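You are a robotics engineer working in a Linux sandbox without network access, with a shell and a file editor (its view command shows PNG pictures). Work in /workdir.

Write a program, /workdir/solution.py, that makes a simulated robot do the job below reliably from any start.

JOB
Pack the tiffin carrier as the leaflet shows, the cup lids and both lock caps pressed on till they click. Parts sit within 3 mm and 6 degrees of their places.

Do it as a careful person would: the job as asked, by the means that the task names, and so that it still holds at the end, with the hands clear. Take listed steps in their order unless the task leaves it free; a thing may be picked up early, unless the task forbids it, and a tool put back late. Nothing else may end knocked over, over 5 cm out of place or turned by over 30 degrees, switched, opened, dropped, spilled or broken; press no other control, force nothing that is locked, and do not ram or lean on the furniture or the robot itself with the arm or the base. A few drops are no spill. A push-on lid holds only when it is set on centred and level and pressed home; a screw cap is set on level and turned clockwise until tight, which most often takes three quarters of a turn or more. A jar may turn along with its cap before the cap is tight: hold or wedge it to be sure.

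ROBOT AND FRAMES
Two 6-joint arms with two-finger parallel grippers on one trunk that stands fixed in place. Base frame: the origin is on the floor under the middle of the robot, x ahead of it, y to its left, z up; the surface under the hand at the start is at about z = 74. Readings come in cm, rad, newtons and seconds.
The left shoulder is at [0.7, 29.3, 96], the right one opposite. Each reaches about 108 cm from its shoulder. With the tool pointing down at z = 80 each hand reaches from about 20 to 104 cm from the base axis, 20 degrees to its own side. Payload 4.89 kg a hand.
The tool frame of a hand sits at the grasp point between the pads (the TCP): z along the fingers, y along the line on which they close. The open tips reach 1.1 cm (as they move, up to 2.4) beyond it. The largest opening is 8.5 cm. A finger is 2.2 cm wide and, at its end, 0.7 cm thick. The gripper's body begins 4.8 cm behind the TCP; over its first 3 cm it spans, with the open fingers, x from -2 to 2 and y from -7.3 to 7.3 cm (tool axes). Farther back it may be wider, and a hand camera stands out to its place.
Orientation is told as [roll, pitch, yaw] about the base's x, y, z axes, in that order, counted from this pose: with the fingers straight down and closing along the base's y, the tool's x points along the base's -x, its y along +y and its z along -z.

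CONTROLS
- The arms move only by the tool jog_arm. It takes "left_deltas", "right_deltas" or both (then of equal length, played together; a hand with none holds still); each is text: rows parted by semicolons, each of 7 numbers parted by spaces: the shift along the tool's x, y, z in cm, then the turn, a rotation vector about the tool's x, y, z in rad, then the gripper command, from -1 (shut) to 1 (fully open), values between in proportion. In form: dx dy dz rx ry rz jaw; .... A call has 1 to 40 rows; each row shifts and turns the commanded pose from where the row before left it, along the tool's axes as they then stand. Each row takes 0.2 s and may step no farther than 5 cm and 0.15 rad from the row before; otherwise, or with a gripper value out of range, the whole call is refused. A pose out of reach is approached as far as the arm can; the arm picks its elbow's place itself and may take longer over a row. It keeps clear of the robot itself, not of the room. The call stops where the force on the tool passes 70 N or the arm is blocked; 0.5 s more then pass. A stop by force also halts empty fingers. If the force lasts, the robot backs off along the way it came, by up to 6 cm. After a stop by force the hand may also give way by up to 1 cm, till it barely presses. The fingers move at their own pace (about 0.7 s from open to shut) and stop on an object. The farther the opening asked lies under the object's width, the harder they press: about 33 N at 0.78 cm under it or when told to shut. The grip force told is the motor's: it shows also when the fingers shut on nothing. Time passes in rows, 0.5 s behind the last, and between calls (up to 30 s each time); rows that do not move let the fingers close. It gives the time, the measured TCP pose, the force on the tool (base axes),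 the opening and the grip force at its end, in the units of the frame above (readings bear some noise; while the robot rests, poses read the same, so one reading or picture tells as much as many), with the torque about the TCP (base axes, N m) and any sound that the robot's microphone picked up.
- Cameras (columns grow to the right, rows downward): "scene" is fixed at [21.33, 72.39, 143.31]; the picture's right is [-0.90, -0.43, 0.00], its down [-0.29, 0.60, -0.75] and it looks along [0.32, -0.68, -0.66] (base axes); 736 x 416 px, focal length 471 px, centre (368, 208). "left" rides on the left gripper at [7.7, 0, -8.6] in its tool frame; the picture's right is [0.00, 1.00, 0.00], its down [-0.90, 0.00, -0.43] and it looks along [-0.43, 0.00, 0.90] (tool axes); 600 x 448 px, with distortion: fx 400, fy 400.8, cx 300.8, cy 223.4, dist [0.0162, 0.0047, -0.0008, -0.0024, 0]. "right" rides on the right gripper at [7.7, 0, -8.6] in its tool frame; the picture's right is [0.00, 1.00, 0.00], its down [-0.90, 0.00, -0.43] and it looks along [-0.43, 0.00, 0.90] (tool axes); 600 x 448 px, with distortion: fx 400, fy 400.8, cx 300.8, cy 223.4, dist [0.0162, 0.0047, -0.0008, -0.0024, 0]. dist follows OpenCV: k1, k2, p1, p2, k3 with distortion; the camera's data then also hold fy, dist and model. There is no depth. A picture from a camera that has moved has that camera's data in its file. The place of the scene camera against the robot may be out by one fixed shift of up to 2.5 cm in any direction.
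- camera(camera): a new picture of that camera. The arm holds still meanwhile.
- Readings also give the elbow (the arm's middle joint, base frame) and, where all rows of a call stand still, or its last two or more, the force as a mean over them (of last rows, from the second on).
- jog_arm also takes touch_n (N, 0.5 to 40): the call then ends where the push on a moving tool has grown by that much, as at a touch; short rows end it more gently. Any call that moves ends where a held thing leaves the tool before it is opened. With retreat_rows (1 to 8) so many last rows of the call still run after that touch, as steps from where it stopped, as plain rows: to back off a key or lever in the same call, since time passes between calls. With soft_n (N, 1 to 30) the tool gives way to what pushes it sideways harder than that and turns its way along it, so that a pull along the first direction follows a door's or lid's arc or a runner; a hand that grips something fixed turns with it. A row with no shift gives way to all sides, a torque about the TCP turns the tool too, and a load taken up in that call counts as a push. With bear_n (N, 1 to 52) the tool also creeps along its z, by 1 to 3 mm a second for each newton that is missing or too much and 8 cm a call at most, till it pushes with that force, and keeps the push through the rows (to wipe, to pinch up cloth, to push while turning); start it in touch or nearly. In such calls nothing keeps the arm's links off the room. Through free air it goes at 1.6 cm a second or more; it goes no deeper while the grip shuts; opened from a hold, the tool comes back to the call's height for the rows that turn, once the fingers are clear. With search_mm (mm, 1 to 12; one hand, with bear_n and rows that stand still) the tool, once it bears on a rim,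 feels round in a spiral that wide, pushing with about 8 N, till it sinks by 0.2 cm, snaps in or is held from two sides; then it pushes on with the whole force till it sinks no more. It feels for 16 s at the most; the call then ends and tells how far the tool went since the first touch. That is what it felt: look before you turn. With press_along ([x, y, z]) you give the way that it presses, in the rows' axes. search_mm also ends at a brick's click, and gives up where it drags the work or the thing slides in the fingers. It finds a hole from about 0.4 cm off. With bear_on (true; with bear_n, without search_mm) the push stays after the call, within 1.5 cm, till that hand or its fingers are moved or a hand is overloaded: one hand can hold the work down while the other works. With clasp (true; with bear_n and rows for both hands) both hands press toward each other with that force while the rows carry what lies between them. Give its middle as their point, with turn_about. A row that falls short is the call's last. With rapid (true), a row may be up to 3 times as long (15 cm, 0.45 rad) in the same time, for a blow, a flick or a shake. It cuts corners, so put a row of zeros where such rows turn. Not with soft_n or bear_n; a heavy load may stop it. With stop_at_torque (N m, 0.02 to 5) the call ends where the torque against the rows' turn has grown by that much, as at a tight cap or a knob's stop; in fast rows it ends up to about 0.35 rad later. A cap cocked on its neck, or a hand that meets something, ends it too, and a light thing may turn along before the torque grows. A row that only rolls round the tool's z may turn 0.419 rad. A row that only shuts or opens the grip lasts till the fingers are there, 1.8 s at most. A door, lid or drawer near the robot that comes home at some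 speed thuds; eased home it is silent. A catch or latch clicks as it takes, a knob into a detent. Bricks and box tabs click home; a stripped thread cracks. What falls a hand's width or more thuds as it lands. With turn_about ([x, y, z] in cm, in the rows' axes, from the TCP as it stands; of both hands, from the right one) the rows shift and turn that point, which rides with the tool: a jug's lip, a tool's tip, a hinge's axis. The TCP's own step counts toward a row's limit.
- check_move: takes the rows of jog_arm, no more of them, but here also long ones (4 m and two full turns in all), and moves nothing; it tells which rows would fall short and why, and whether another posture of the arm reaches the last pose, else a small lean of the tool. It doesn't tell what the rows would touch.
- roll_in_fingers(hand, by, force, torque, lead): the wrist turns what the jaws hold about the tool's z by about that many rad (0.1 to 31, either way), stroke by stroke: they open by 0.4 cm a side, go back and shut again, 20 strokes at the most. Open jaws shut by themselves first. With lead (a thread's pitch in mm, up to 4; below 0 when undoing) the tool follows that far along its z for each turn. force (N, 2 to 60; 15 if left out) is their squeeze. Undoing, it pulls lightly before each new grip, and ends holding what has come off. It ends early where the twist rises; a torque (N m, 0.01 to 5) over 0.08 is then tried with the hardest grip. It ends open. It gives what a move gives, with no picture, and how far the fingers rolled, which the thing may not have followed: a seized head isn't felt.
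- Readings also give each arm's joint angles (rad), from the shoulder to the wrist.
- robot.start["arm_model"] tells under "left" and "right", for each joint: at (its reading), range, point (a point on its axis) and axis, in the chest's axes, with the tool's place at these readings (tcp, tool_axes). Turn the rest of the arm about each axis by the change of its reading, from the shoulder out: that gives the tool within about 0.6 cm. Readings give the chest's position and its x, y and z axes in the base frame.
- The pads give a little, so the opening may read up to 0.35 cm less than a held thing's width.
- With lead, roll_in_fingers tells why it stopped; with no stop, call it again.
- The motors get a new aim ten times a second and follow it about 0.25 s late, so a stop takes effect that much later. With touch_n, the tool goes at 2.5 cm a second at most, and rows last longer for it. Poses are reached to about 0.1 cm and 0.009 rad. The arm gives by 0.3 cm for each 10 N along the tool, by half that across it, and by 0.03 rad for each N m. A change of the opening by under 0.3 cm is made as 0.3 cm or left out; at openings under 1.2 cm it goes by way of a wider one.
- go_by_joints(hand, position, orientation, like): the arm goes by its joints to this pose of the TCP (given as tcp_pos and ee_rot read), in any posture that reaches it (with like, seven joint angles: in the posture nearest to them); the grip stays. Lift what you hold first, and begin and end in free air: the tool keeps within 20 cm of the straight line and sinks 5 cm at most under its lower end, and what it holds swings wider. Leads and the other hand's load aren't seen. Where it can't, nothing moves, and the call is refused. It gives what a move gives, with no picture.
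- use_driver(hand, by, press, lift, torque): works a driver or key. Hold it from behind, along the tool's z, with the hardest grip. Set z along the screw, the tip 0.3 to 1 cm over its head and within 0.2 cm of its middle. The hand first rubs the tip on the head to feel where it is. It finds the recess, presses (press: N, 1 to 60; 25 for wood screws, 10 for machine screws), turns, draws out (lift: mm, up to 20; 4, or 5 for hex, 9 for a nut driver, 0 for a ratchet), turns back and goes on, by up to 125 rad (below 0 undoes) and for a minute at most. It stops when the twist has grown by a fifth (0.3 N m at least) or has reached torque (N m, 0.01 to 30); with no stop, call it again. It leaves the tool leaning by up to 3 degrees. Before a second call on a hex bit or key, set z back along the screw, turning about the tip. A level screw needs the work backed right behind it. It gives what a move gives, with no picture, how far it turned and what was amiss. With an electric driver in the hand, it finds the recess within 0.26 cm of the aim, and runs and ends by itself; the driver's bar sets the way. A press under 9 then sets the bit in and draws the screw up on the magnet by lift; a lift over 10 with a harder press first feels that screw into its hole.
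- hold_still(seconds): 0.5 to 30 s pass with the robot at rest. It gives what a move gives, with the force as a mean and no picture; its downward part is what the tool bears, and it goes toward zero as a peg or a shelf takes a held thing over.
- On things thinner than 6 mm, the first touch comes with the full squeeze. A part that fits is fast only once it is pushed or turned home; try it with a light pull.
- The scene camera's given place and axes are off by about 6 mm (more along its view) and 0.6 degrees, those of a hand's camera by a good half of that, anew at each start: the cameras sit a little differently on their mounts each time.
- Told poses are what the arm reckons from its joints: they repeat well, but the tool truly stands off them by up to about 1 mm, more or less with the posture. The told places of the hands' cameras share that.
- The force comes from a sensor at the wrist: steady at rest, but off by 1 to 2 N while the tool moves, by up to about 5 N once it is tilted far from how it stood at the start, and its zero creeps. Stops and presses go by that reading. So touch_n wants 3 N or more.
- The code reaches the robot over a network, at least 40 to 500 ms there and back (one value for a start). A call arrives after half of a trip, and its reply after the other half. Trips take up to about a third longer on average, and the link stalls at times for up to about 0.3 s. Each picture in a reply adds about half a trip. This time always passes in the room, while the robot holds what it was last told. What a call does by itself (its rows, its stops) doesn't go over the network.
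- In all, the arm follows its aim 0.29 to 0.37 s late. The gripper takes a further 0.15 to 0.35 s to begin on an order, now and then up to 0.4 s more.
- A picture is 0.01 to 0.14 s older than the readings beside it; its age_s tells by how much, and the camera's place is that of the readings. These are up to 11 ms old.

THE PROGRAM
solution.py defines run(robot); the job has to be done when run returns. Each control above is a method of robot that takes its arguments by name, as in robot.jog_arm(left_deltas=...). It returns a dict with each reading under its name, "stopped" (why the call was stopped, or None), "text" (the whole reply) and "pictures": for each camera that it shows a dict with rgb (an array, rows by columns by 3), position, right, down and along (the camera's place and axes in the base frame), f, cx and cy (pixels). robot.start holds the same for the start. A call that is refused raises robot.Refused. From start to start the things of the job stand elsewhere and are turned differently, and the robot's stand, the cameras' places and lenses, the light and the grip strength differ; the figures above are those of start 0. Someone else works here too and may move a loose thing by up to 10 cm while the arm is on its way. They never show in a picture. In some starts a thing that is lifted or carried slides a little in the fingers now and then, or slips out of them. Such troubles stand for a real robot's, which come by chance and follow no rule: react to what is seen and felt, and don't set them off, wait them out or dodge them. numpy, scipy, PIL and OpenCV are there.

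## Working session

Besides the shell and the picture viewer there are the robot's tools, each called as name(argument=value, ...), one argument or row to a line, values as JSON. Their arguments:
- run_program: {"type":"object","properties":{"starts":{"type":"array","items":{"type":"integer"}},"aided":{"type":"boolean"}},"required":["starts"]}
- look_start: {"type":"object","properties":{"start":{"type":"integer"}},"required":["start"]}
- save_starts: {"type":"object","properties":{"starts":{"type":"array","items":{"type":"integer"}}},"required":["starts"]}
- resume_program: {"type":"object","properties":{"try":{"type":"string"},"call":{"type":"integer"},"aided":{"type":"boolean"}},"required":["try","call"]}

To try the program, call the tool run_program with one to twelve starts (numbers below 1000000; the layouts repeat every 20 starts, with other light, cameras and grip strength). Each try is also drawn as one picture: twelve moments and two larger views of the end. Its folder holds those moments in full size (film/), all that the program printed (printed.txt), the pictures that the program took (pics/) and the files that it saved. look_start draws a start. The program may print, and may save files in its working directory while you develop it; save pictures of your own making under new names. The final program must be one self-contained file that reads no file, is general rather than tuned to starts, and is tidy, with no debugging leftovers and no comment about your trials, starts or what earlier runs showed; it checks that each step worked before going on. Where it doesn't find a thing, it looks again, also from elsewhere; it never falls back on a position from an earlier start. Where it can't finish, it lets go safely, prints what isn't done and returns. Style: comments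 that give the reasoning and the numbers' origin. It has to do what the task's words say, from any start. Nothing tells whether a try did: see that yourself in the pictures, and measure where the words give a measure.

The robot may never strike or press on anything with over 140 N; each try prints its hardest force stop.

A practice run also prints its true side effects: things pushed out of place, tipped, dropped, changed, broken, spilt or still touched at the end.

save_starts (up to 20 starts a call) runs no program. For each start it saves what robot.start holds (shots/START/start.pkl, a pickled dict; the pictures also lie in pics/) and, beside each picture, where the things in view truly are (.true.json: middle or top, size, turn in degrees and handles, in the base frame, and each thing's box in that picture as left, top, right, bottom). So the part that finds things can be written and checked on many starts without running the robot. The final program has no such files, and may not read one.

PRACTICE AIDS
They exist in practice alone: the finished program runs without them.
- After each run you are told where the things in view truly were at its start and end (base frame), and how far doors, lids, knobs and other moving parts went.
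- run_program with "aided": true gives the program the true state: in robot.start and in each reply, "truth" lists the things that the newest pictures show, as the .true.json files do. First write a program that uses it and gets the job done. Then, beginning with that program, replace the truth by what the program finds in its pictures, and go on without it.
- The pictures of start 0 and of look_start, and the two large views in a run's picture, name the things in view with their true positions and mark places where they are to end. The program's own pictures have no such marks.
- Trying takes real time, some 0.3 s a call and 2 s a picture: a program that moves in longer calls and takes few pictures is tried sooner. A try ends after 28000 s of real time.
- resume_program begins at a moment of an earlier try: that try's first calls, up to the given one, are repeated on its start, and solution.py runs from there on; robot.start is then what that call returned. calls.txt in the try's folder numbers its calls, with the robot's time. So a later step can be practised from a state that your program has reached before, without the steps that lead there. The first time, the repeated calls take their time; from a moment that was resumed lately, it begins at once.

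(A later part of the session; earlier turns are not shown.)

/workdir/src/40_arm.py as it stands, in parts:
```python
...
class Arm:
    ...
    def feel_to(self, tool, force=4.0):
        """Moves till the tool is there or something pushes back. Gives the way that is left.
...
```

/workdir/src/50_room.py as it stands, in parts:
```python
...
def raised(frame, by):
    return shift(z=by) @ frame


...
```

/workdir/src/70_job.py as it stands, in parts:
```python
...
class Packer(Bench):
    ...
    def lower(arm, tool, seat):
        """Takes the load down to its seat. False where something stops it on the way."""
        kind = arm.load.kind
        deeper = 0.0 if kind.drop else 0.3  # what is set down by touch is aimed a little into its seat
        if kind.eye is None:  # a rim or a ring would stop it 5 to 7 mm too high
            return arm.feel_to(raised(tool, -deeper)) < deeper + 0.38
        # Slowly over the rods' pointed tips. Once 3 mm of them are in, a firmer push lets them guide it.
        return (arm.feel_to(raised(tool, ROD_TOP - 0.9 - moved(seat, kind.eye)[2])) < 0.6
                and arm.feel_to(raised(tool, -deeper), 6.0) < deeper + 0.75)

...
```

```bash
cd /workdir && cat src/30_vision.py src/40_arm.py
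```

```text
# ---------------------------------------------------------------------------- seeing

class Shot:
    """A hand camera's picture, with what is needed to lay a model over it."""

    def __init__(self, picture, arm):
        self.arm, self.tool, self.told = arm, arm.aim, told_camera(picture)
        self.focal = np.array([picture["f"], picture.get("fy", picture["f"])])
        self.centre = np.array([picture["cx"], picture["cy"]])
        self.lens = np.array(picture.get("dist", np.zeros(5)), float)
        rgb = cv2.GaussianBlur(picture["rgb"].astype(np.float32), (0, 0), 0.7)
        self.size = np.array(rgb.shape[1::-1])
        # Ratios of colours hold through shade and exposure; the added 4 tames the grain in the dark.
        red, green, blue = cv2.split(np.log(rgb + 4))
        self.colours = np.dstack([red - green, green - blue, rgb.mean(2)])
        # Each channel is scaled so that a step of 1 within two pixels stands clear of the grain.
        self.channels = [rgb.mean(2) / 7, ((red + green) / 2 - blue) / 0.07, (green - blue) / 0.035,
                         (green - red) / 0.07, (red - 2 * green + blue) / 0.04]
        fingers = finger_boxes(arm.reading("gripper_width"))
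        self.fingers = np.vstack([fingers, fingers[:, [0, 1, 3, 2, 4, 5]] * (1, 1, -1, -1, 1, 1)])
        self.load = None  # the outline of a held part, once `hide` has marked it

    @property
    def camera(self):
        return self.told @ self.arm.correction

    @property
    def eye(self):
        return self.camera[:3, 3]

    def project(self, points):
        local = moved(inverse(self.camera), points)
        x, y = (local[:, :2] / np.maximum(local[:, 2:], 0.1)).clip(-3, 3).T
        k1, k2, p1, p2 = self.lens[:4]
        r2 = x * x + y * y
        gain = 1 + k1 * r2 + k2 * r2 * r2
        return self.centre + self.focal * np.c_[x * gain + 2 * p1 * x * y + p2 * (r2 + 2 * x * x),
                                                y * gain + 2 * p2 * x * y + p1 * (r2 + 2 * y * y)]

    def point_at(self, pixel, z):
        """Where a pixel's ray meets a level plane. The lens bends it too little to matter here."""
        ray = self.camera[:3, :3] @ np.r_[(pixel - self.centre) / self.focal, 1]
        return self.eye + ray * (z - self.eye[2]) / min(ray[2], -0.05)

    def shows(self, points):
        """Which points lie in the picture and behind neither the fingers nor the load."""
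        pixels = self.project(points)
        shown = ((pixels > 3) & (pixels < self.size - 4)).all(1)
        if self.load is not None:
            shown &= sample(self.load, pixels[:, None])[:, 0] == 0
        low = shown & (pixels[:, 1] > self.centre[1])  # the fingers are in the picture's lower half
        if low.any():
            to_tool = inverse(self.tool)
            eye = moved(to_tool, self.eye)
            rays = (moved(to_tool, points[low]) - eye + 1e-9).T[:, None]
            sides = [(self.fingers[:, k::2] + grow - eye).T[..., None] / rays for k, grow in ((0, -0.05), (1, 0.05))]
            enter, leave = np.minimum(*sides).max(0), np.maximum(*sides).min(0)
            shown[low] = ~((enter < leave) & (enter > 0) & (enter < 0.97)).any(0)
        return shown

    def hide(self, points):
        self.load = np.zeros(self.size[::-1], np.uint8)
        hull = cv2.convexHull(self.project(points).astype(np.int32))
        cv2.fillConvexPoly(self.load, hull, 255)
        cv2.polylines(self.load, [hull], True, 255, 12)

    def mask(self, colour):
        limits = np.array([[colour[0], colour[2], 25], [colour[1], colour[3], 256]])
        return cv2.inRange(self.colours, *limits)


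def sample(image, pixels):
    """The image's values at (..., 2) pixel positions."""
    grid = pixels.astype(np.float32).reshape(len(pixels), -1, 2)
    values = cv2.remap(image, grid, None, cv2.INTER_LINEAR, borderMode=cv2.BORDER_REPLICATE)
    return values.reshape(pixels.shape[:-1] + image.shape[2:])


class Match:
    """A model's edges laid over a picture, each with the way to the nearest such edge in it."""

    def __init__(self, shot, kind, place, reach):
        edges = kind.edges(moved(inverse(place), shot.eye))
        points = moved(place, edges[:, :3])
        shown = shot.shows(points)
        self.shot, self.enough_shown = shot, shown.mean() > kind.least_shown
        edges, self.points = edges[shown], points[shown]
        self.offset, self.found = np.zeros(len(edges)), np.zeros(len(edges), bool)
        self.pull = np.zeros((len(edges), 3))  # how a point's motion moves its edge, in px per cm
        if len(edges):
            self.search(edges, place, reach)

    def search(self, edges, place, reach):
        shot = self.shot
        pixels = shot.project(self.points)
        along = unit(shot.project(self.points + 0.01 * edges[:, 3:6] @ place[:3, :3].T) - pixels)
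        outward = along[:, ::-1] * (-1, 1)
        steps = np.arange(-reach - 2, reach + 3)
        lines = (pixels[:, None, None] + outward[:, None, None] * steps[:, None, None]
                 + along[:, None, None] * np.array([-1, 0, 1])[:, None])
        profile = np.zeros((len(edges), len(steps)))
        for channel in set(edges[:, 6].astype(int)):
            rows = edges[:, 6] == channel
            profile[rows] = sample(shot.channels[channel], lines[rows]).mean(2)
        fall = profile[:, :-2] - profile[:, 2:]
        before, here, after, steps = fall[:, :-2], fall[:, 1:-1], fall[:, 2:], steps[2:-2]
        merit = np.where((here >= before) & (here > after) & (here > 1),
                         np.sqrt(abs(here)) * np.exp(-(steps / reach) ** 2), 0)
        best = np.arange(len(edges)), merit.argmax(1)
        bend = np.minimum(before[best] - 2 * here[best] + after[best], -1e-6)
        self.offset = steps[best[1]] + np.clip((before[best] - after[best]) / bend / 2, -0.5, 0.5)
        self.found = merit[best] > 0
        local = moved(inverse(shot.camera), self.points)
        slope = np.c_[outward, -(outward * local[:, :2]).sum(1) / local[:, 2]]
        self.pull = shot.focal[0] / local[:, 2:] * slope @ shot.camera[:3, :3].T

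    def levers(self, axes):
        """How the edges move with a twist of the part in these axes."""
        return np.c_[self.pull @ axes[:3, :3], np.cross(self.points - axes[:3, 3], self.pull) @ axes[:3, :3]]


def agreement(matches, within=1.5):
    """The share of the shown edges that the pictures bear out; 0 where too little is shown."""
    if not any(match.enough_shown for match in matches):
        return 0.0
    return np.concatenate([m.found * np.exp(-(m.offset / within) ** 2 / 2) for m in matches]).mean()


def robust_step(matches, levers, reach, spread, so_far):
    """The least-squares step that closes the offsets, held by a prior and deaf to stray edges."""
    offsets = np.concatenate([match.offset for match in matches])
    found = np.concatenate([match.found for match in matches])
    stiffness = np.diag(1 / np.square(spread))
    step = np.zeros(len(spread))
    for scale in (reach, reach / 2, reach / 4, reach / 4):
        weights = found / (1 + ((offsets - levers @ step) / max(scale, 0.7)) ** 2) / max(scale, 1.5) ** 2
        step = np.linalg.solve((levers.T * weights) @ levers + stiffness,
                               (levers.T * weights) @ offsets - stiffness @ so_far)
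    return step


def spread(x, y, z, roll, pitch, yaw):
    """How far a guess may be off, in cm and degrees."""
    return np.r_[x, y, z, np.radians([roll, pitch, yaw])] + 1e-4


LEVEL = spread(3, 3, 0.15, 0, 0, 20)
FREE = spread(3, 3, 2, 25, 25, 20)


def fit(kind, guess, shots, doubt, reaches=(12, 8, 5, 3, 2), axes=None):
    """Moves a guessed pose until the part's edges lie on those in the pictures. Gives pose and agreement."""
    axes = shift(*moved(guess, kind.middle)) if axes is None else axes
    change, place = np.zeros(6), guess
    for reach in reaches:
        matches = [Match(shot, kind, place, reach) for shot in shots]
        change += robust_step(matches, np.vstack([m.levers(axes) for m in matches]), reach, doubt, change)
        place = axes @ twist(change) @ inverse(axes) @ guess
    return place, agreement([Match(shot, kind, place, 3) for shot in shots])


def best_fit(kind, guesses, shots, doubt, keep=3, reaches=(12, 8, 5, 3, 2), axes=None):
    """Fits from the most promising of several guesses and gives the best outcome."""
    if len(guesses) > keep:
        guesses = sorted(guesses, key=lambda guess: -agreement(
            [Match(shot, kind, guess, reaches[0]) for shot in shots], reaches[0] / 3))[:keep]
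    return max((fit(kind, guess, shots, doubt, reaches, axes) for guess in guesses), key=lambda result: result[1])


def fit_any_yaw(kind, guess, shot, doubt):
    """As fit, for a part of which only the middle is known."""
    if kind.spin < 180 and kind is not CAP:
        return fit(kind, guess, [shot], doubt, (8, 5, 3))
    for step, reaches in ((15, (8, 5, 3)), (6, (4, 3, 2))):
        guesses = [guess @ turn("z", angle) for angle in range(0, 180, step)]
        guess, score = best_fit(kind, guesses, [shot], doubt, 2, reaches)
    return guess, score


def tipped(kind, place, by=24):
    """The pose tipped to four sides, as a part lies across the board's edge."""
    middle = shift(*moved(place, kind.middle))
    return [middle @ turn("z", way) @ turn("x", by) @ turn("z", -way) @ inverse(middle) @ place
            for way in yaw_of(place) + np.arange(0, 360, 90)]


def patches(shot, kind, floor):
    """The middles of the patches in a picture that have the kind's colour and about its size."""
    area, z = kind.patch[0], floor + kind.patch[1]
    scale = shot.focal[0] / length(shot.point_at(shot.centre, z) - shot.eye)
    # Closing bridges a string, a rod or a hole; opening parts neighbours that touch in the picture.
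    mask = shot.mask(kind.colour)
    for operation, size in ((cv2.MORPH_CLOSE, 0.7), (cv2.MORPH_OPEN, 0.3 * math.sqrt(area))):
        brush = cv2.getStructuringElement(cv2.MORPH_ELLIPSE, (round(size * scale / 2) * 2 + 1,) * 2)
        mask = cv2.morphologyEx(mask, operation, brush)
    _, _, stats, middles = cv2.connectedComponentsWithStats(mask)
    for pixels, middle in zip(stats[1:, cv2.CC_STAT_AREA], middles[1:]):
        point, right, below = (shot.point_at(middle + step, z) for step in ((0, 0), (1, 0), (0, 1)))
        if 0.45 < pixels * length(np.cross(right - point, below - point)) / area < 2.4:
            yield point


def painted_as(place, shots):
    """Which tier stands there, by the colour of its outer wall."""
    points = moved(place, circle(6.8, 3.0))
    outward = unit(points - moved(place, (0, 0, 3.0)))
    colours = np.vstack([sample(shot.colours, shot.project(points))[
        shot.shows(points) & ((outward * unit(shot.eye - points)).sum(1) > 0.25)] for shot in shots])
    if len(colours) < 8:
        return None
    return min(TIERS, key=lambda tier: length(np.median(colours[:, :2], axis=0) - tier.paint))


def detect(kind, shots, is_taken, floor):
    """The poses of the parts of a kind that pictures from high up show, the surest first."""
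    found, tried = [], []
    for point in (point for shot in shots for point in patches(shot, kind, floor)):
        guess = upright((*point[:2], floor))
        if (is_taken(guess) or any(gap_between(guess, other) < 0.7 for other in tried)
                or any(gap_between(guess, place) < 1.6 for _, place in found)):
            continue
        tried.append(guess)
        near = [shot for shot in shots if shot.shows(moved(guess, kind.body[::4])).mean() > 0.7]
        near = sorted(near, key=lambda shot: length(shot.eye - point))[:3]
        if not near or (kind in TIERS and painted_as(guess, shots) is not kind):
            continue
        place, _ = fit_any_yaw(kind, guess, near[0], spread(3, 3, 0.3, 2, 2, 20))
        place, score = fit(kind, place, near, spread(1, 1, 1, 10, 10, 10), (5, 3, 2))
        if score < 0.6:
            place, score = best_fit(kind, [place] + tipped(kind, place), near, spread(1, 1, 1, 10, 10, 10), 5, (8, 5, 3, 2))
        if score > 0.5 and all(gap_between(place, other) > 1.6 for _, other in found):
            found.append((score, place))
    return sorted(found, key=lambda result: -result[0])


def find_rectangle(kind, shots, z, may_lie_at):
    """Where on a level plane a rectangle of the kind's colour stands out most from its surround."""
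    shape, corner = (90, 170), np.array([30, -80])  # 1 cm cells over all that the arms reach
    points = np.c_[np.indices(shape).reshape(2, -1).T + corner, np.full(np.prod(shape), z)]
    votes, looks = np.zeros(shape), np.full(shape, 1e-3)
    for shot in shots:
        shown = shot.shows(points).reshape(shape)
        votes += shown * sample(shot.mask(kind.colour), shot.project(points).reshape(*shape, 2)) / 255
        looks += shown
    maps = np.dstack([votes / looks, may_lie_at(points).reshape(shape)])
    inner = (kind.size[1] | 1, kind.size[0] | 1)
    outer = (inner[0] + 6, inner[1] + 6)
    results = []
    for yaw in range(-30, 31):
        turning = cv2.getRotationMatrix2D((shape[1] / 2, shape[0] / 2), yaw, 1)
        share, allowed = cv2.split(
            cv2.warpAffine(maps, turning, shape[::-1], flags=cv2.INTER_LINEAR | cv2.WARP_INVERSE_MAP))
        inside, around = (cv2.boxFilter(share, -1, size, normalize=False) for size in (inner, outer))
        contrast = inside / np.prod(inner) - (around - inside) / (np.prod(outer) - np.prod(inner))
        _, top, _, spot = cv2.minMaxLoc(contrast * allowed)
        results.append((top, upright((*(corner + (turning @ (*spot, 1))[::-1]), TABLE), yaw)))
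    return max(results, key=lambda result: result[0])

# ---------------------------------------------------------------------------- the arms

FULL_OPENING = 8.53


def posture(side, tools):
    """Solves the arm for many tool poses. The lengths are those of robot.start["arm_model"].

    Gives the span that upper arm and forearm have to bridge (they add up to 81.7), the last
    joint's angle and the arm's bearing (both rad), and points along wrist and forearm.
    """
    sign = 1 if side == "left" else -1
    shoulder = np.array([6.0, 42.0 * sign, 96.0])
    tool_x, tool_z = tools[:, :3, 0], tools[:, :3, 2]
    wrist = tools[:, :3, 3] - 24.2 * tool_z
    east, north = (wrist - shoulder)[:, :2].T
    bearing = np.arctan2(north, east) + sign * np.arcsin(np.minimum(13.4 / np.hypot(east, north), 1))
    out = np.c_[np.cos(bearing), np.sin(bearing), 0 * bearing]
    across = np.cross((0, 0, 1), out)
    link = unit(np.cross(tool_z, across))
    bend = wrist - 10 * link
    forearm_end = bend + 13.4 * sign * across
    span = length(forearm_end - shoulder, axis=1)
    rise = np.arcsin((forearm_end - shoulder)[:, 2] / span) + np.arccos(
        np.clip((42.5 ** 2 + span ** 2 - 39.2 ** 2) / (2 * 42.5 * span), -1, 1))
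    elbow = shoulder + 42.5 * (out * np.cos(rise)[:, None] + np.outer(np.sin(rise), (0, 0, 1)))
    roll = np.arctan2((np.cross(tool_x, link) * tool_z).sum(1), -(tool_x * link).sum(1))
    links = [wrist + 5 * tool_z, wrist, wrist - 2 * tool_z, bend - 2 * link, bend + 3 * link,
             (bend + forearm_end) / 2] + [forearm_end + f * (elbow - forearm_end) for f in np.arange(0, 0.7, 0.15)]
    return span, roll, bearing, np.stack(links, 1)


def reachable(side, tools):
    """True for poses with the elbow neither stretched nor folded and the wrist off its stop at 3.05 rad."""
    span, roll, _, _ = posture(side, tools)
    return (span < 80.7) & (span > 25) & (abs(roll) < 2.95)


def glide(side, start, end, step, ease=False):
    """Tool poses from start (left out) to end, at most `step` cm and 1.8 * step degrees apart.

    The turn is split into a spin about the vertical and a lean, so a level load stays level, and
    the spin goes round the way that keeps the wrist off its stop.
    """
    change = end[:3, :3] @ start[:3, :3].T
    quaternion = Rotation.from_matrix(change).as_quat()
    spin = 2 * math.atan2(quaternion[2], quaternion[3])
    lean = Rotation.from_matrix(turn("z", -math.degrees(spin))[:3, :3] @ change).as_rotvec()
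    _, roll, bearing, _ = posture(side, np.array([start, end]))
    spin += 2 * math.pi * round((np.diff(bearing - roll)[0] - spin) / (2 * math.pi))
    travel = end[:3, 3] - start[:3, 3]
    count = max(1, math.ceil(max(length(travel), math.degrees(math.hypot(spin, length(lean))) / 1.8) / step))
    weights = np.r_[0.25, 0.6, np.ones(count - 1), 0.6, 0.25] if ease and count > 1 else np.ones(count)
    share = np.cumsum(weights)[:, None] / weights.sum()
    tools = np.tile(np.eye(4), (len(share), 1, 1))
    tools[:, :3, :3] = (Rotation.from_rotvec(share * (0, 0, spin))
                        * Rotation.from_rotvec(share * lean)).as_matrix() @ start[:3, :3]
    tools[:, :3, 3] = start[:3, 3] + share * travel
    return tools


def told_camera(picture):
    left, _, right = np.linalg.svd(np.c_[picture["right"], picture["down"], picture["along"]])
    return pose(left @ right, picture["position"])


class Arm:
    """One arm with its gripper and camera.

    The tool's pose is taken from the camera's told pose whenever there is a picture, so that
    what the camera measures and where the tool is sent share one frame.
    """

    def __init__(self, robot, side):
        self.robot, self.side = robot, side
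        self.reply = robot.start
        self.offset = np.zeros(3)       # tool by the camera minus tool by the readings
        self.aim = self.felt_pose()
        self.mount = inverse(self.aim) @ told_camera(robot.start["pictures"][side])
        self.correction = np.eye(4)     # the true camera in the told camera's frame
        self.opening = FULL_OPENING     # as last asked
        self.load = None                # the part in the fingers
        self.hold = None                # its pose in the tool frame
        self.clicked = False            # set whenever a snap is heard

    def reading(self, name):
        return self.reply[f"{self.side}_{name}"]

    def felt_pose(self):
        attitude = Rotation.from_euler("xyz", self.reading("ee_rot")).as_matrix() @ DOWN[:3, :3]
        return pose(attitude, np.add(self.reading("tcp_pos"), self.offset))

    def follow(self, tools, **options):
        """Sends the tool through these poses, a row each. Gives the reason of a stop, or None."""
        for first in range(0, len(tools), 40):
            rows = []
            for tool in tools[first:first + 40]:
                row = np.r_[untwist(inverse(self.aim) @ tool), 2 * self.opening / FULL_OPENING - 1]
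                rows.append(" ".join(f"{value:.5f}" for value in row))
                self.aim = tool
            try:
                self.reply = self.robot.jog_arm(**{f"{self.side}_deltas": "; ".join(rows)}, **options)
            except self.robot.Refused as refusal:
                self.shoot()  # tells where the tool has stayed
                raise Setback(f"a move was refused: {refusal}") from refusal
            self.clicked |= any(sound in str(self.reply.get("heard")) for sound in ("snap", "click"))
            stopped = self.reply["stopped"]
            if stopped:
                self.aim = self.felt_pose()
                if "left the tool" not in stopped:
                    return stopped
                if self.load:
                    raise Slipped(f"the {self.load.kind.name} slipped out of the fingers")
                return self.follow(self.path_to(tools[-1], 1.0), **options)  # only a pressed part was left
        return None

    def path_to(self, tool, step):
        return list(glide(self.side, self.aim, tool, step))

    def feel_to(self, tool, force=4.0):
        """Moves till the tool is there or something pushes back. Gives the way that is left.

        Rows of 1.2 mm at the end keep the overshoot of a stop, which takes 0.3 s, under 2 mm or 6 N.
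        """
        way = tool[:3, 3] - self.aim[:3, 3]
        near = shift(*(-unit(way) * min(1.4, length(way)))) @ tool
        tools = self.path_to(near, 0.5) + list(glide(self.side, near, tool, 0.12))
        stopped = self.follow(tools + [tool], touch_n=force)
        return np.dot(tool[:3, 3] - self.aim[:3, 3], unit(way)) if stopped else 0.0

    def move(self, *waypoints, step=4.0):
        """A move through free air. Two rows of rest at its end let the arm settle."""
        corners = [self.aim, *waypoints]
        tools = [tool for start, end in zip(corners, waypoints)
                 for tool in glide(self.side, start, end, step, ease=True)]
        stopped = self.follow(tools + [corners[-1]] * 2)
        if stopped:
            raise Setback(f"the {self.side} arm was stopped: {stopped}")

    def grip(self, opening):
        """Asks for an opening. Two more rows cover the 0.4 s by which the gripper may start late."""
        self.opening = min(opening, FULL_OPENING)
        self.follow([self.aim] * 3)

    def holds(self, kind, width):
        """Whether the fingers press on something of this width. Empty, they read 0.2 N at most."""
        forces = [self.reading("gripper_force")]
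        for _ in range(3 * kind.soft):  # single readings scatter by 0.35 N
            self.reply = self.robot.hold_still(seconds=0.5)
            forces.append(self.reading("gripper_force"))
        return (np.mean(forces) > (0.45 if kind.soft else 6)
                and abs(self.reading("gripper_width") - width) < min(0.55, 0.7 * width))

    def close_on(self, kind, width):
        """Takes hold of a part. False where the fingers don't find it.

        Asked for over a millimetre less than they meet, the jaws drive with 20 N, which would dent
        soft food. So that is approached by 0.6 mm at a time and held with about 1 N. The jaws make
        no change under 3 mm, hence each try starts from a wider opening.
        """
        for opening in np.arange(width + 0.12, width - 0.5, -0.06) if kind.soft else [kind.squeeze]:
            if kind.soft:
                self.grip(opening + 0.4)
            self.grip(opening)
            if self.holds(kind, width):
                return True
        return False

    def shoot(self):
        picture = self.robot.camera(camera=self.side)["pictures"][self.side]
        self.aim = told_camera(picture) @ inverse(self.mount)
        self.offset = self.aim[:3, 3] - self.reading("tcp_pos")
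        return Shot(picture, self)

    def viewpoint(self, target, distance, yaw, pitch):
        """The tool pose that shows the target just above the picture's middle, clear of the fingers."""
        attitude = turn("z", yaw) @ turn("y", pitch) @ DOWN
        seen_at = moved(attitude @ self.mount, distance * unit(np.array([0, -0.08, 1])))
        return shift(*(np.asarray(target) - seen_at)) @ attitude
```

```bash
cd /workdir && cat src/50_room.py src/60_bench.py; cat dev/trace.py; cat mk.sh lg.sh
```

```text
# ---------------------------------------------------------------------------- keeping clear

# The hand behind its fingers, as boxes in the tool frame with 4 mm to spare: linkage, base,
# camera, and the plug box opposite the camera.
HAND_BOXES = np.array([(-2, 2, -7.3, 7.3, -11, -4.8), (-3.9, 3.9, -4.2, 4.2, -18, -7.8),
                       (3.5, 9.6, -1.6, 1.6, -13, -7), (-5.9, -3, -1.8, 1.8, -13, -8.8)]) + (-0.4, 0.4) * 3
LINK_RADIUS = 6.0


class Part:
    def __init__(self, kind, place):
        self.kind, self.pose = kind, place
        self.seat = None  # once it is packed: its pose in the carrier's frame

    @property
    def middle(self):
        return moved(self.pose, self.kind.middle)

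    @property
    def shell(self):
        return moved(self.pose, self.kind.shell)


def raised(frame, by):
    return shift(z=by) @ frame


def backed(tool, by):
    """The tool drawn back as nearly straight up as keeps its fingers on both sides of a part."""
    closing = tool[:3, 1]
    return shift(*(by * unit((0, 0, 1) - closing * closing[2]))) @ tool


class Room:
    """What one arm has to keep clear of, at one opening and with or without a load."""

    def __init__(self, side, board, things, opening, load=None, hold=None):
        self.side, self.to_board = side, inverse(board.pose)
        self.points = np.vstack([thing.shell for thing in (board, *things)])
        self.tall = self.points[self.points[:, 2] > BOARD + 7]
        self.boxes = np.vstack([finger_boxes(opening), HAND_BOXES])
        corners = np.vstack([box_corners(box) for box in self.boxes])
        self.corners = np.vstack([corners, corners * (1, -1, 1)])
        self.hold = hold if load else None
        if load is not None:
            self.load_box = np.c_[load.kind.shell.min(0), load.kind.shell.max(0)]
            self.load_box[2, 0] = 0
            self.corners = np.vstack([self.corners, moved(hold, load.kind.body[::3])])

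    def gap(self, tool, links):
        """The least distance from hand, load, wrist and forearm to anything; below 0 they overlap."""
        corners = moved(tool, self.corners)
        over_board = (abs(moved(self.to_board, corners)[:, :2]) < np.divide(Board.size, 2)).all(1)
        gaps = [3.0, (corners[:, 2] - np.where(over_board, BOARD, TABLE)).min(), links[:, 2].min() - LINK_RADIUS - BOARD]
        near = self.points[((self.points > corners.min(0) - 3) & (self.points < corners.max(0) + 3)).all(1)]
        if len(near):
            local = moved(inverse(tool), near).T
            local[1] = abs(local[1])  # the hand is the same on both sides
            gaps.append(np.maximum(self.boxes.T[0::2, :, None] - local[:, None],
                                   local[:, None] - self.boxes.T[1::2, :, None]).max(0).min())
            if self.hold is not None:
                local = moved(inverse(tool @ self.hold), near)
                gaps.append(np.maximum(self.load_box[:, 0] - local, local - self.load_box[:, 1]).max(1).min())
        tall = self.tall[self.tall[:, 2] > links[:, 2].min() - LINK_RADIUS - 3]
        if len(tall):
            gaps.append(length(tall[:, None] - links, axis=2).min() - LINK_RADIUS)
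        return min(gaps)

    def gaps(self, tools):
        return np.array([self.gap(tool, links) for tool, links in zip(tools, posture(self.side, tools)[3])])

    def strain(self, tool, rise, way=raised):
        """The cost of coming down to a pose from `rise` above it; infinite where that can't be."""
        if tool[2, 2] > -0.35:
            return math.inf
        column = np.array([way(tool, by) for by in np.linspace(0, rise, 1 + math.ceil(rise / 2))])
        if not reachable(self.side, column).all():
            return math.inf
        span, roll, _, links = posture(self.side, column)
        gap = math.inf
        for step, step_links in zip(column, links):
            gap = min(gap, self.gap(step, step_links))
            if gap < 0.03:
                return math.inf
        return 6 * max(0, 0.5 - gap) + max(0, span.max() - 77) / 2 + abs(roll[0]) / 4

    def lifted(self, tool, height):
        """The pose at no less than this height, drawn in toward the shoulder as far as the reach demands."""
        tool = raised(tool, max(0, height - tool[2, 3]))
        for _ in range(30):
            span, _, bearing, _ = posture(self.side, tool[None])
            if span[0] < 80.6:
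                break
            tool = shift(-math.cos(bearing[0]), -math.sin(bearing[0])) @ tool
        return tool

    def route(self, start, goal, ceiling):
        """Waypoints up, over and down: the best trade between a short way and a wide berth, or None."""
        floor = min(0, *self.gaps(np.array([start, goal]))) - 0.05
        lowest = max(start[2, 3], goal[2, 3])
        if gap_between(start, goal) > 6:
            lowest = max(lowest, *(ceiling + tool[2, 3] - moved(tool, self.corners)[:, 2].min()
                                   for tool in (start, goal)))
        routes = [[goal]] if min(start[2, 3], goal[2, 3]) >= lowest - 3 or gap_between(start, goal) <= 6 else []
        for height in np.arange(lowest, max(lowest + 1, 114), 3.5):
            routes.append([self.lifted(start, height), self.lifted(goal, height), goal])
        best, best_cost = None, math.inf
        for waypoints in routes:
            tools = np.vstack([glide(self.side, a, b, 1.5) for a, b in zip([start] + waypoints, waypoints)])
            if len(tools) >= best_cost or not reachable(self.side, tools[len(tools) > 3 and 3:]).all():
                continue
            gaps = self.gaps(tools)
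            cost = len(tools) + 10 * (np.maximum(0, 2 - gaps) ** 2).sum()
            if gaps.min() > floor and cost < best_cost:
                best, best_cost = waypoints, cost
        return best

# ---------------------------------------------------------------------------- knowing where things are

class Carrier(Kind):
    """The frame with all that is packed so far, as one model made of what shows on top."""

    name, distance = "carrier", 29
    least_shown = 0.12  # a load hides most of it

    def __init__(self, packed):
        top = [part for part in packed if part.kind.threaded or part.kind is FRAME][-1]
        self.height = 2 * moved(top.seat, top.kind.middle)[2]
        self.whole, self.pieces = [top], np.zeros((0, 7))
        lids = [part for part in packed if part.kind in (COVER, HANDLE)]
        if lids or top is not packed[-1]:  # the tier's floor, or its rim too, is covered
            tier = [part for part in packed if part.kind in TIERS][-1]
            self.whole = lids
            # In the shadow of a held tier the navy rim stands out only by its colour.
            rim = edge(Tier.rim[:, :3], WARM)
            if top.kind not in (HANDLE, CAP):  # the handle's sleeves hide the eyes
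                self.pieces = self.seated(tier, Tier.eyes if lids else np.vstack([rim, Tier.eyes]))

    @staticmethod
    def seated(part, edges):
        return np.c_[moved(part.seat, edges[:, :3]), edges[:, 3:6] @ part.seat[:3, :3].T, edges[:, 6]]

    def edges(self, eye):
        return np.vstack([self.pieces] + [self.seated(part, part.kind.edges(moved(inverse(part.seat), eye)))
                                          for part in self.whole])


class Bench:
    """The two arms and the map of the work place, and all the ways of looking that keep it true."""

    def __init__(self, robot):
        self.arms = [Arm(robot, side) for side in ("left", "right")]
        self.board = Part(Board(), upright((70, 0, TABLE)))  # a stand-in until the first survey
        self.leaflet, self.pins = [], []
        self.parts, self.packed = [], []
        self.carrier_seen_by = None

    @property
    def frame(self):
        return self.packed[0]

    def loose(self, kind):
        return [part for part in self.parts if part.kind is kind and part.seat is None]

    def in_carrier(self, kind, place):
        middle = moved(place, kind.middle)
        return (length(middle[:2] - self.frame.pose[:2, 3]) < ROD_X + 1
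                and middle[2] > self.frame.pose[2, 3] + 0.7 + kind.middle[2])

    def room(self, arm, opening=None, without=None):
        """What the arm meets as it is, or, with an opening, what the bare hand would meet."""
        things = [part for part in self.parts + self.leaflet + self.pins if part not in (without, arm.load)]
        if opening is None:
            return Room(arm.side, self.board, things, arm.opening, arm.load, arm.hold)
        return Room(arm.side, self.board, things, opening)

    # ---- moving about

    def route(self, arm, goal):
        # Any loose thing may have been moved unseen, so the way leads over the tallest of them:
        # the bare frame, and later the handle.
        tallest = ROD_TOP if len(self.packed) < 2 else HANDLE.height
        return self.room(arm).route(arm.aim, goal, BOARD + tallest + 1.5)

    def park(self, arm):
        """Out of the other arm's way, high up in front of the arm's own shoulder."""
        spot = shift(40, 52 if arm.side == "left" else -52, 110) @ DOWN
        if length(arm.aim[:3, 3] - spot[:3, 3]) > 1:
            self.travel(arm, spot, alone=False)

    def travel(self, arm, goal, alone=True):
        for other in self.arms:
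            if alone and other is not arm:
                self.park(other)
        route = self.route(arm, goal)
        if route is None:
            raise Setback(f"the {arm.side} hand finds no free way")
        arm.move(*route, step=3.0 if arm.load else 4.5)

    def view(self, arm, target, distance, dislike, without=None):
        """Takes a picture from the free viewpoint that is least disliked.

        dislike(direction, tool) is a cost in degrees; the direction points from the target to the eye.
        """
        arm.opening = FULL_OPENING  # the fingers leave the picture's middle on the way
        room = self.room(arm)
        screens = np.vstack([part.shell for part in self.parts if part is not without]) - target
        screens = screens[(screens[:, 2] > 1) & (length(screens, axis=1) < distance)]
        options = []
        for yaw, pitch, extra in itertools.product(range(-180, 180, 20), (-36, -24, -12, 0, 11, 21), (0, 4, 9)):
            tool = arm.viewpoint(target, distance + extra, yaw, pitch)
            direction = unit(moved(tool, arm.mount[:3, 3]) - target)
            in_the_way = (length(np.cross(screens, direction), axis=1) < 2.5).sum() if without else 0
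            swing = math.degrees(length(untwist(inverse(arm.aim) @ tool)[3:]))
            options.append((dislike(direction, tool) + 2 * extra + swing / 12 + min(in_the_way, 40), tool))
        options.sort(key=lambda option: option[0])
        tools = np.array([tool for _, tool in options])
        for tool in tools[reachable(arm.side, tools)]:
            if room.gaps(tool[None])[0] > 1.5 and self.route(arm, tool):
                self.travel(arm, tool)
                return arm.shoot()
        raise Setback(f"the {arm.side} hand finds no place to look from")

    def view_twice(self, arm, target, distance, without=None, apart=40):
        """One picture from above and one from aside, which together give height and tilt."""
        first = self.view(arm, target, distance, lambda way, _: angle_between(way, (0, 0, 1)), without)
        second = self.view(arm, target, distance, lambda way, _: (
            abs(angle_between(way, first.eye - target) - apart) + angle_between(way, (0, 0, 1)) / 4), without)
        return [first, second]

    # ---- the whole table

    def sweep(self, yaw=0):
        """Overlapping pictures from 46 cm, by each arm of its half of the table."""
        shots = []
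        for arm, sign in zip(self.arms, (1, -1)):
            arm.opening = FULL_OPENING
            for x, y, pitch in ((60, 2, 12), (60, 26, 12), (60, 50, 12), (82, 50, 0), (82, 26, 0), (82, 2, 0)):
                tool = arm.viewpoint((x, sign * y, BOARD), 46, sign * yaw, pitch)
                self.travel(arm, self.room(arm).lifted(tool, 0))
                shots.append(arm.shoot())
        return shots

    def is_taken(self, place):
        """True on the leaflet, whose drawings mimic the parts, and where a known part stands."""
        for leaflet in self.leaflet:
            behind, aside, _ = moved(inverse(leaflet.pose), place[:3, 3])
            if behind > -2.5 and abs(aside) < 22 + behind:
                return True
        return any(length(part.shell[:, :2] - place[:2, 3], axis=1).min() < 1.0
                   or gap_between(part.pose, place) < min(part.kind.radius, part.kind.distance / 5)
                   for part in self.parts if part.middle[2] + part.kind.middle[2] > place[2, 3] + 0.3)

    def missing(self, kind):
        return kind.count - sum(part.kind is kind for part in self.parts)

    def add_missing(self, kind, shots, floor=BOARD):
        if self.missing(kind):
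            found = detect(kind, shots, self.is_taken, floor)
            self.parts += [Part(kind, place) for _, place in found[:self.missing(kind)]]

    def map_out(self, shots, kinds):
        contrast, place = find_rectangle(self.board.kind, shots, BOARD, lambda points: np.ones(len(points)))
        if contrast < 0.3:
            raise Setback("the work board was not found")
        self.board.pose = fit(self.board.kind, place, shots, spread(2, 2, 0, 0, 0, 3))[0]

        def just_behind_board(points):
            behind, aside, _ = moved(inverse(self.board.pose), points).T
            return (behind > 16) & (behind < 38) & (abs(aside) < 40)

        contrast, place = find_rectangle(Leaflet(), shots, TABLE, just_behind_board)
        self.leaflet = [Part(Leaflet(), place)] if contrast > 0.25 else []
        self.parts = []
        for kind in kinds:
            self.add_missing(kind, shots)

    def calibrate(self, arm):
        """Finds how the camera truly sits on the hand, which is some millimetres off what is told.

        A tier is seen from all sides; only the true mount lets one pose of it fit every picture.
        """
        home = np.array([70, 15 if arm.side == "left" else -15, BOARD])
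        tiers = sorted((part for part in self.parts if part.kind in TIERS), key=lambda part: length(part.middle - home))
        for tier in tiers * 2:
            shots, felt = [], []
            for yaw, pitch in ((0, 21), (0, -24), (-80, 0), (-140, 11), (80, 0), (140, 11)):
                wish = arm.viewpoint(tier.middle, 27, yaw, pitch)
                shots.append(self.view(arm, tier.middle, 27, lambda _, tool: 3 * math.degrees(
                    length(untwist(inverse(wish) @ tool)[3:]))))
                felt.append(np.array(arm.reading("tcp_pos")))
            # The told camera and the told TCP differ by the told mount and by one fixed shift.
            turned = np.vstack([np.c_[shot.tool[:3, :3], np.eye(3)] for shot in shots])
            apart = np.concatenate([shot.told[:3, 3] - tcp for shot, tcp in zip(shots, felt)])
            arm.mount[:3, 3] = np.linalg.lstsq(turned, apart, rcond=None)[0][:3]
            start = fit_any_yaw(tier.kind, fit(tier.kind, tier.pose, shots[:1], LEVEL, (30, 15, 8))[0], shots[0], LEVEL)[0]
            place, change = start, np.r_[np.zeros(6), untwist(arm.correction)]
            for reach in (24, 16, 12, 8, 5, 3, 2, 2):
                matches = [Match(shot, tier.kind, place, reach) for shot in shots]
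                levers = np.vstack([np.c_[m.levers(start), -m.levers(m.shot.camera)] for m in matches])
                change += robust_step(matches, levers, reach, np.r_[FREE, spread(0.5, 0.5, 0.5, 0.5, 0.5, 0.5)], change)
                place, arm.correction = start @ twist(change[:6]), twist(change[6:])
            if min(agreement([Match(shot, tier.kind, place, 3)]) for shot in shots) > 0.5:
                return
            arm.correction = np.eye(4)
        raise Setback(f"the {arm.side} camera could not be calibrated")

    def survey(self):
        shots = self.sweep()
        self.map_out(shots, (*TIERS, FRAME, COVER))
        for arm in self.arms[::-1]:
            self.calibrate(arm)
        self.map_out(shots, (*TIERS, FRAME, COVER, LID, CUP, ROTI, VADAI, HANDLE, CAP))
        for kind in KINDS:
            self.search(kind)
        self.packed = self.loose(FRAME)
        self.frame.seat = np.eye(4)
        self.set_carrier(FRAME.levelled(self.frame.pose))

    def search(self, kind, arm=None, near=None):
        """Looks for the parts of a kind that are not on the map: near a point, then all over from three sides."""
        if near is not None:
            floor = max(BOARD, near[2] - kind.middle[2])
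            shots = self.view_twice(arm, near, kind.distance + 16, apart=25)
            for level in sorted({floor, BOARD}, reverse=True):
                self.add_missing(kind, shots, level)
        for yaw in (-50, 50, 0):
            if self.missing(kind):
                shots = self.sweep(yaw)
                for other in KINDS:
                    self.add_missing(other, shots)
        if self.missing(kind):
            raise Setback(f"a {kind.name} is nowhere to be seen")

    # ---- single parts

    def measure(self, part, shots):
        """The pose of a part from close pictures, or None where it isn't there."""
        kind, reaches = part.kind, (24, 14, 8, 5, 3, 2)
        place, score = fit(kind, part.pose, shots, FREE, reaches)
        if score < 0.85:  # a part that is tipped or turned can mislead a fit that starts from the old pose
            guesses = [place, fit_any_yaw(kind, place, shots[0], LEVEL)[0],
                       *tipped(kind, kind.levelled(place)), *kind.other_rests(place)]
            place, score = best_fit(kind, guesses, shots, FREE, len(guesses), reaches[1:])
        flat, flat_score = fit(kind, kind.levelled(place), shots, spread(1, 1, 1, 0, 0, 10), (5, 3, 2))
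        if flat_score > score - 0.07:
            place, score = flat, flat_score
        return place if score > 0.58 else None

    def find(self, arm, part):
        """Brings a loose part's pose up to date and gives the pictures. If it is gone, it is searched for."""
        shots = self.view_twice(arm, part.middle, part.kind.distance, part)
        place = self.measure(part, shots)
        if place is None:
            self.parts.remove(part)
            self.search(part.kind, arm, part.middle)
            raise Setback(f"the {part.kind.name} was not where it was expected")
        part.pose = place
        if part.kind is CAP and place[2, 0] < 0.7:
            self.face_cap(arm, part, shots)
        return shots

    def face_cap(self, arm, cap, shots):
        """Tells a lying cap's ends apart by the dark bore, as its outline hardly does."""
        axis = cap.pose[:3, 0]
        shot = self.view(arm, cap.middle, 14, lambda way, _: 2 * min(
            angle_between(way, (0, 0, 0.9) + sign * axis) for sign in (-1, 1)), cap)
        toward = cap.pose @ turn("z", 180 if np.dot(shot.eye - cap.middle, axis) > 0 else 0)
        end = fit(CAP, toward, [shot], spread(0.3, 0.3, 0.1, 0, 0, 3), (14, 8, 5, 3))[0] @ CAP.lying
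        bore, face = (sample(shot.colours, shot.project(moved(end, lathe(rings, count=12))))[:, 2]
                      for rings in ([(0.08, 0), (0.16, 0), (0.24, 0)], [(0.62, 0)]))
        # The bore has a fifth of the brass's brightness at most, the closed end about as much.
        cap.pose = toward if np.percentile(bore, 25) < 0.45 * np.median(face) else toward @ turn("z", 180)
        place = self.measure(cap, shots)
        if place is None or place[:3, 0] @ cap.pose[:3, 0] < 0.9:
            raise Setback("the lock cap's ends could not be told apart")
        cap.pose = place

    # ---- the carrier

    def set_carrier(self, place):
        for part in self.packed:
            part.pose = place @ part.seat

    def fit_carrier(self, shots, doubt, reaches=(12, 8, 5, 3, 2)):
        """Updates the carrier's pose where the pictures bear it out. Gives their agreement."""
        place, score = fit(Carrier(self.packed), self.frame.pose, shots, doubt, reaches)
        if score > 0.58:
            self.set_carrier(place)
        return score

    def find_carrier(self, arm):
        """Measures the carrier with the arm that will load it, as the two arms differ by up to 2 mm."""
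        carrier = Carrier(self.packed)
        for distance in (carrier.distance, carrier.distance + 12, carrier.distance):
            shots = self.view_twice(arm, moved(self.frame.pose, carrier.middle), distance)
            if self.fit_carrier(shots, spread(3, 3, 0.5, 0, 0, 20), (24, 14, 8, 5, 3, 2)) > 0.58:
                self.carrier_seen_by = arm
                return
            # It may have been moved by up to 10 cm.
            guesses = [shift(x, y) @ self.frame.pose for x, y in itertools.product(range(-12, 13, 2), repeat=2)]
            place = best_fit(carrier, guesses, shots[:1], LEVEL, 12, (16, 12, 8, 5))[0]
            place, score = fit_any_yaw(carrier, place, shots[0], LEVEL)
            if score > 0.58:  # of the two ways round, take the one that keeps the filled seats filled
                self.set_carrier(place @ turn("z", 0 if place[:3, 0] @ self.frame.pose[:3, 0] > 0 else 180))
        raise Setback("the carrier was not found")


# ---- dev tail
import pickle,time,traceback
np.set_printoptions(suppress=True,precision=2,linewidth=200)
REC=[];LOGF=open('log.txt','w');STATE=dict(n=0,t=0,truth=[])
def log(*a): print(f"[{STATE['n']} {STATE['t']:.0f}s]",*a,file=LOGF,flush=True)
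class Proxy:
    def __init__(s,r): s._r=r;s.start=r.start;s.Refused=r.Refused
    def __getattr__(s,name):
        f=getattr(s._r,name)
        def g(**k):
            STATE['n']+=1;r=f(**k);STATE['t']=r.get('t',STATE['t'])
            if name=='camera': STATE['truth']=r.get('truth') or [];STATE['cam']=STATE['n']
            side='left' if 'left_deltas' in k else 'right'
            if r.get('stopped') or r.get('heard') or 'bear_n' in k: log('   jog',{a:b for a,b in k.items() if a in('touch_n','bear_n')},str(r.get('stopped'))[:90],r.get('heard'),'tcp',r.get(side+'_tcp_pos'),'F',r.get(side+'_contact_force'),'w',r.get(side+'_gripper_width'))
            return r
        return g
TN={'frame':'frame','green tier':'green','cream tier':'cream','pink tier':'pink','dhal cup':'dhal','cup lid':'lid','roti parcel':'roti','vadai':'vadai','cover':'cover','handle':'handle','lock cap':'cap'}
def terr(kind,P):
    m=moved(P,kind.middle) if kind is not FRAME else moved(P,(0,0,9.45));c=[t for t in STATE['truth'] if TN[kind.name] in t['name']]
    if not c: return ''
    t=min(c,key=lambda t:length(m-t['centre']));return f"err{m-t['centre']} tilt {tilt_of(P):.0f}/{t['tilt']}"+(f" dyaw {(yaw_of(P)-t['yaw']+45)%90-45:.1f}" if kind.spin==180 else '')
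def vec(T): v=untwist(T);return f"{v[:3]}{np.round(np.degrees(v[3:]),1)}"
_shoot=Arm.shoot
def shoot(self):
    s=_shoot(self);b=STATE['b']
    REC.append(dict(n=STATE['cam'],side=self.side,told=s.told,mount=self.mount.copy(),correction=self.correction,width=self.reading('gripper_width'),load=self.load and self.load.kind.name,hold=self.hold,truth=STATE['truth'],
      parts=[(p.kind.name,p.pose,p.seat) for p in b.parts],packed=[b.parts.index(p) for p in b.packed],where=[f.name for f in traceback.extract_stack()][-6:-1]))
    return s
Arm.shoot=shoot
def wrap(cls,name,before=None,after=None):
    f=getattr(cls,name)
    def g(self,*a,**k):
        x=before(self,*a,**k) if before else None
        try: r=f(self,*a,**k)
        except Setback as e: log('  !',name,e);raise
        if after: after(self,r,x,*a,**k)
        return r
    setattr(cls,name,g)
_agree=agreement
def agreement(m,within=1.5): STATE['score']=_agree(m,within);STATE['share']=sum(len(x.points) for x in m);return STATE['score']
wrap(Packer,'attempt',lambda s,k,seat: log('ATTEMPT',k.name,seat[:3,3]))
wrap(Packer,'carry',lambda s,p: log(' carry',p.arm.side,f'cost {p.cost:.1f} g{p.grasp.cost:.1f} pick {p.pick.cost:.1f}/{p.pick.opening:.2f} put {p.put.cost:.1f}/{p.put.opening:.2f} lean {angle_between(p.pick.tool[:3,2],(0,0,-1)):.0f},{angle_between(p.put.tool[:3,2],(0,0,-1)):.0f}','to',(p.put.tool@inverse(p.grasp.tool))[:3,3]))
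wrap(Packer,'pick',None,lambda s,r,x,p: log('  picked w',p.arm.reading('gripper_width'),'gf',p.arm.reading('gripper_force')))
wrap(Packer,'check_hold',lambda s,a:a.hold,lambda s,r,x,a: log('  hold',vec(pose(position=-(x@shift(*a.load.kind.middle))[:3,3])@a.hold@inverse(x)@pose(position=(x@shift(*a.load.kind.middle))[:3,3])),'sc %.2f'%_agree([Match(Shot0(r),a.load.kind,r.tool@a.hold,3)]),'was',terr(a.load.kind,r.tool@x),'now',terr(a.load.kind,r.tool@a.hold)))
def Shot0(s):
    import copy;c=copy.copy(s);c.load=None;return c
wrap(Packer,'fit_carrier',lambda s,*a:s.frame.pose,lambda s,r,x,*a: log('  carrier','sc %.2f n %d'%(STATE['score'],STATE['share']),'d',s.frame.pose[:3,3]-x[:3,3],'%.1f'%(yaw_of(s.frame.pose)-yaw_of(x)),terr(FRAME,s.frame.pose)))
wrap(Packer,'measure',None,lambda s,r,x,p,shots: log('  measure',p.kind.name,None if r is None else f'{moved(r,p.kind.middle)} sc {_agree([Match(q,p.kind,r,3) for q in shots]):.2f} tilt {tilt_of(r):.0f} '+terr(p.kind,r)))
wrap(Packer,'sits',None,lambda s,r,x,p,seat: log('  sits',r,moved(inverse(s.frame.pose),p.middle)-moved(seat,p.kind.middle)))
wrap(Arm,'feel_to',None,lambda s,r,x,*a: r and log('   left %.2f'%r))
wrap(Packer,'search',lambda s,k,*a: s.missing(k) and log(' search',k.name))
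wrap(Arm,'holds',None,lambda s,r,x,k,w: (k.soft or not r) and log('   holds',r,'asked %.2f'%s.opening,s.reading('gripper_width'),s.reading('gripper_force')))
for _n in('press','unload','put_down','find_carrier','plan_relay'): wrap(Packer,_n,lambda s,*a,_n=_n: log(' ',_n))
_init=Packer.__init__
def init(self,robot): STATE['b']=self;_init(self,robot)
Packer.__init__=init
_run=run
def run(robot):
    t0=time.time()
    try: _run(Proxy(robot))
    finally:
        b=STATE['b'];pickle.dump(dict(rec=REC,board=b.board.pose,leaflet=[l.pose for l in b.leaflet]),open('rec.pkl','wb'));log('real',round(time.time()-t0))
#!/bin/sh
cd /workdir; cat src/*.py $1 > solution.py; python -c "compile(open('solution.py').read(),'s','exec')"; python -m pyflakes solution.py 2>/dev/null | head
#!/bin/sh
# lg.sh run start from to
awk -v a=$3 -v b=$4 '{n=substr($1,2)+0} n>=a && n<=b' /workdir/runs/$1_start$2/log.txt | sed -e 's/the force on the tool changed by as much as was asked; the *c* *o*/touch /' -e "s/jog {'touch_n': 4.0} stopped in //" -e 's/ hand)//' -e 's/  */ /g' -e 's/\[ /[/g' -e 's/ \]/]/g' -e 's/ None tcp/ tcp/' -e 's/the commanded pose is now the measured one//' | cut -c1-${5:-170}
```

```bash
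cd /workdir && python - <<'E'
p='src/70_job.py';s=open(p).read()
old=s[s.index("        deeper = 0.0 if kind.drop else 0.3"):s.index("        # Slowly over the rods' pointed tips.")]
new='''        deeper = 0.0 if kind.drop else 0.3  # what is set down by touch is aimed a little into its seat
        if kind.eye is None:
            # A ring stops a cup 7 mm too high, a rim a lid 10 mm. An unpressed lid rests up to 5 mm high.
            return arm.feel_to(raised(tool, -deeper)) < (0.38 if kind.drop else deeper + 0.56)
'''
s=s.replace(old,new);open(p,'w').write(s)
E
./mk.sh dev/trace.py; cat tools/t_plan.py; ls runs
```

```text
exec(open('/workdir/tools/lib.py').read())
import json
def bench_of(n):
    f=f'/workdir/out/map_{n}.pkl';b=Packer(FakeRobot(n));K={k.name:k for k in KINDS}
    if not os.path.exists(f):
        arms,shots=survey_of(n);b.map_out(shots,(*TIERS, FRAME, COVER, LID, CUP, ROTI, VADAI, HANDLE, CAP))
        pickle.dump((b.board.pose,b.leaflet[0].pose,[(p.kind.name,p.pose) for p in b.parts]),open(f,'wb'))
    bp,lp,ps=pickle.load(open(f,'rb'));b.board.pose=bp;b.leaflet=[Part(Leaflet(),lp)];b.parts=[]
    for k,P in ps:
        k=K[k]
        if tilt_of(P)<8 or k is CAP: P=k.levelled(P);P[2,3]=75 if (abs(moved(inverse(bp),P[:3,3])[:2])<(17,44)).all() else 74
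        b.parts.append(Part(k,P))
    b.packed=b.loose(FRAME);b.frame.seat=np.eye(4);return b
if __name__=='__main__':
  for n in [int(a) for a in sys.argv[1:]]:
    b=bench_of(n);t0=time.time();o=[]
    for kind,seats in STEPS:
        for seat in seats:
            if not b.loose(kind): o.append(TN[kind.name]+':none');continue
            goal=b.goal(kind,seat) if kind is not LID else b.frame.pose@seat
            p=b.plan(b.arms,b.loose(kind),goal);s=''
            if p.cost>TOO_HARD:
                try:
                    r=b.plan_relay(p.part,goal);p.part.pose=r.put.tool@inverse(r.grasp.tool);s=f'RELAY({p.cost:.0f};{r.arm.side[0]}{r.cost:.1f})';p=b.plan(b.arms,[p.part],goal)
                except Setback: s='FAIL'
            b.carrier_seen_by=p.arm;p.part.pose=goal;p.part.seat=seat
            if kind in(LID,CAP):
                top=p.part.middle+(0,0,.8 if kind is LID else 1.05);st=[b.press_stance(a,p.part,top,2. if kind is LID else 0) for a in b.arms];s+=f'[{st[0].cost:.1f},{st[1].cost:.1f}]'
            b.packed.append(p.part);o.append(f'{TN[kind.name]}:{p.arm.side[0]}{p.cost:.1f}{s}')
    print(n,b.frame.pose[:2,3],round(yaw_of(b.frame.pose)),' '.join(o),f'{time.time()-t0:.0f}s',flush=True)
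002_start0
003_start0
004_start0
005_start0
006_start0
007_start0
008_start0
009_start0
010_start1
010_start2
010_start3
010_start4
011_start11
011_start13
011_start16
011_start17
011_start19
011_start5
011_start8
011_start9
012_start0
012_start13
012_start2
012_start3
012_start5
012_start8
013_start0
013_start1
013_start13
013_start2
013_start5
013_start8
014_start13
015_start13
016_start13
017_start13
018_start0
018_start13
018_start3
018_start8
```

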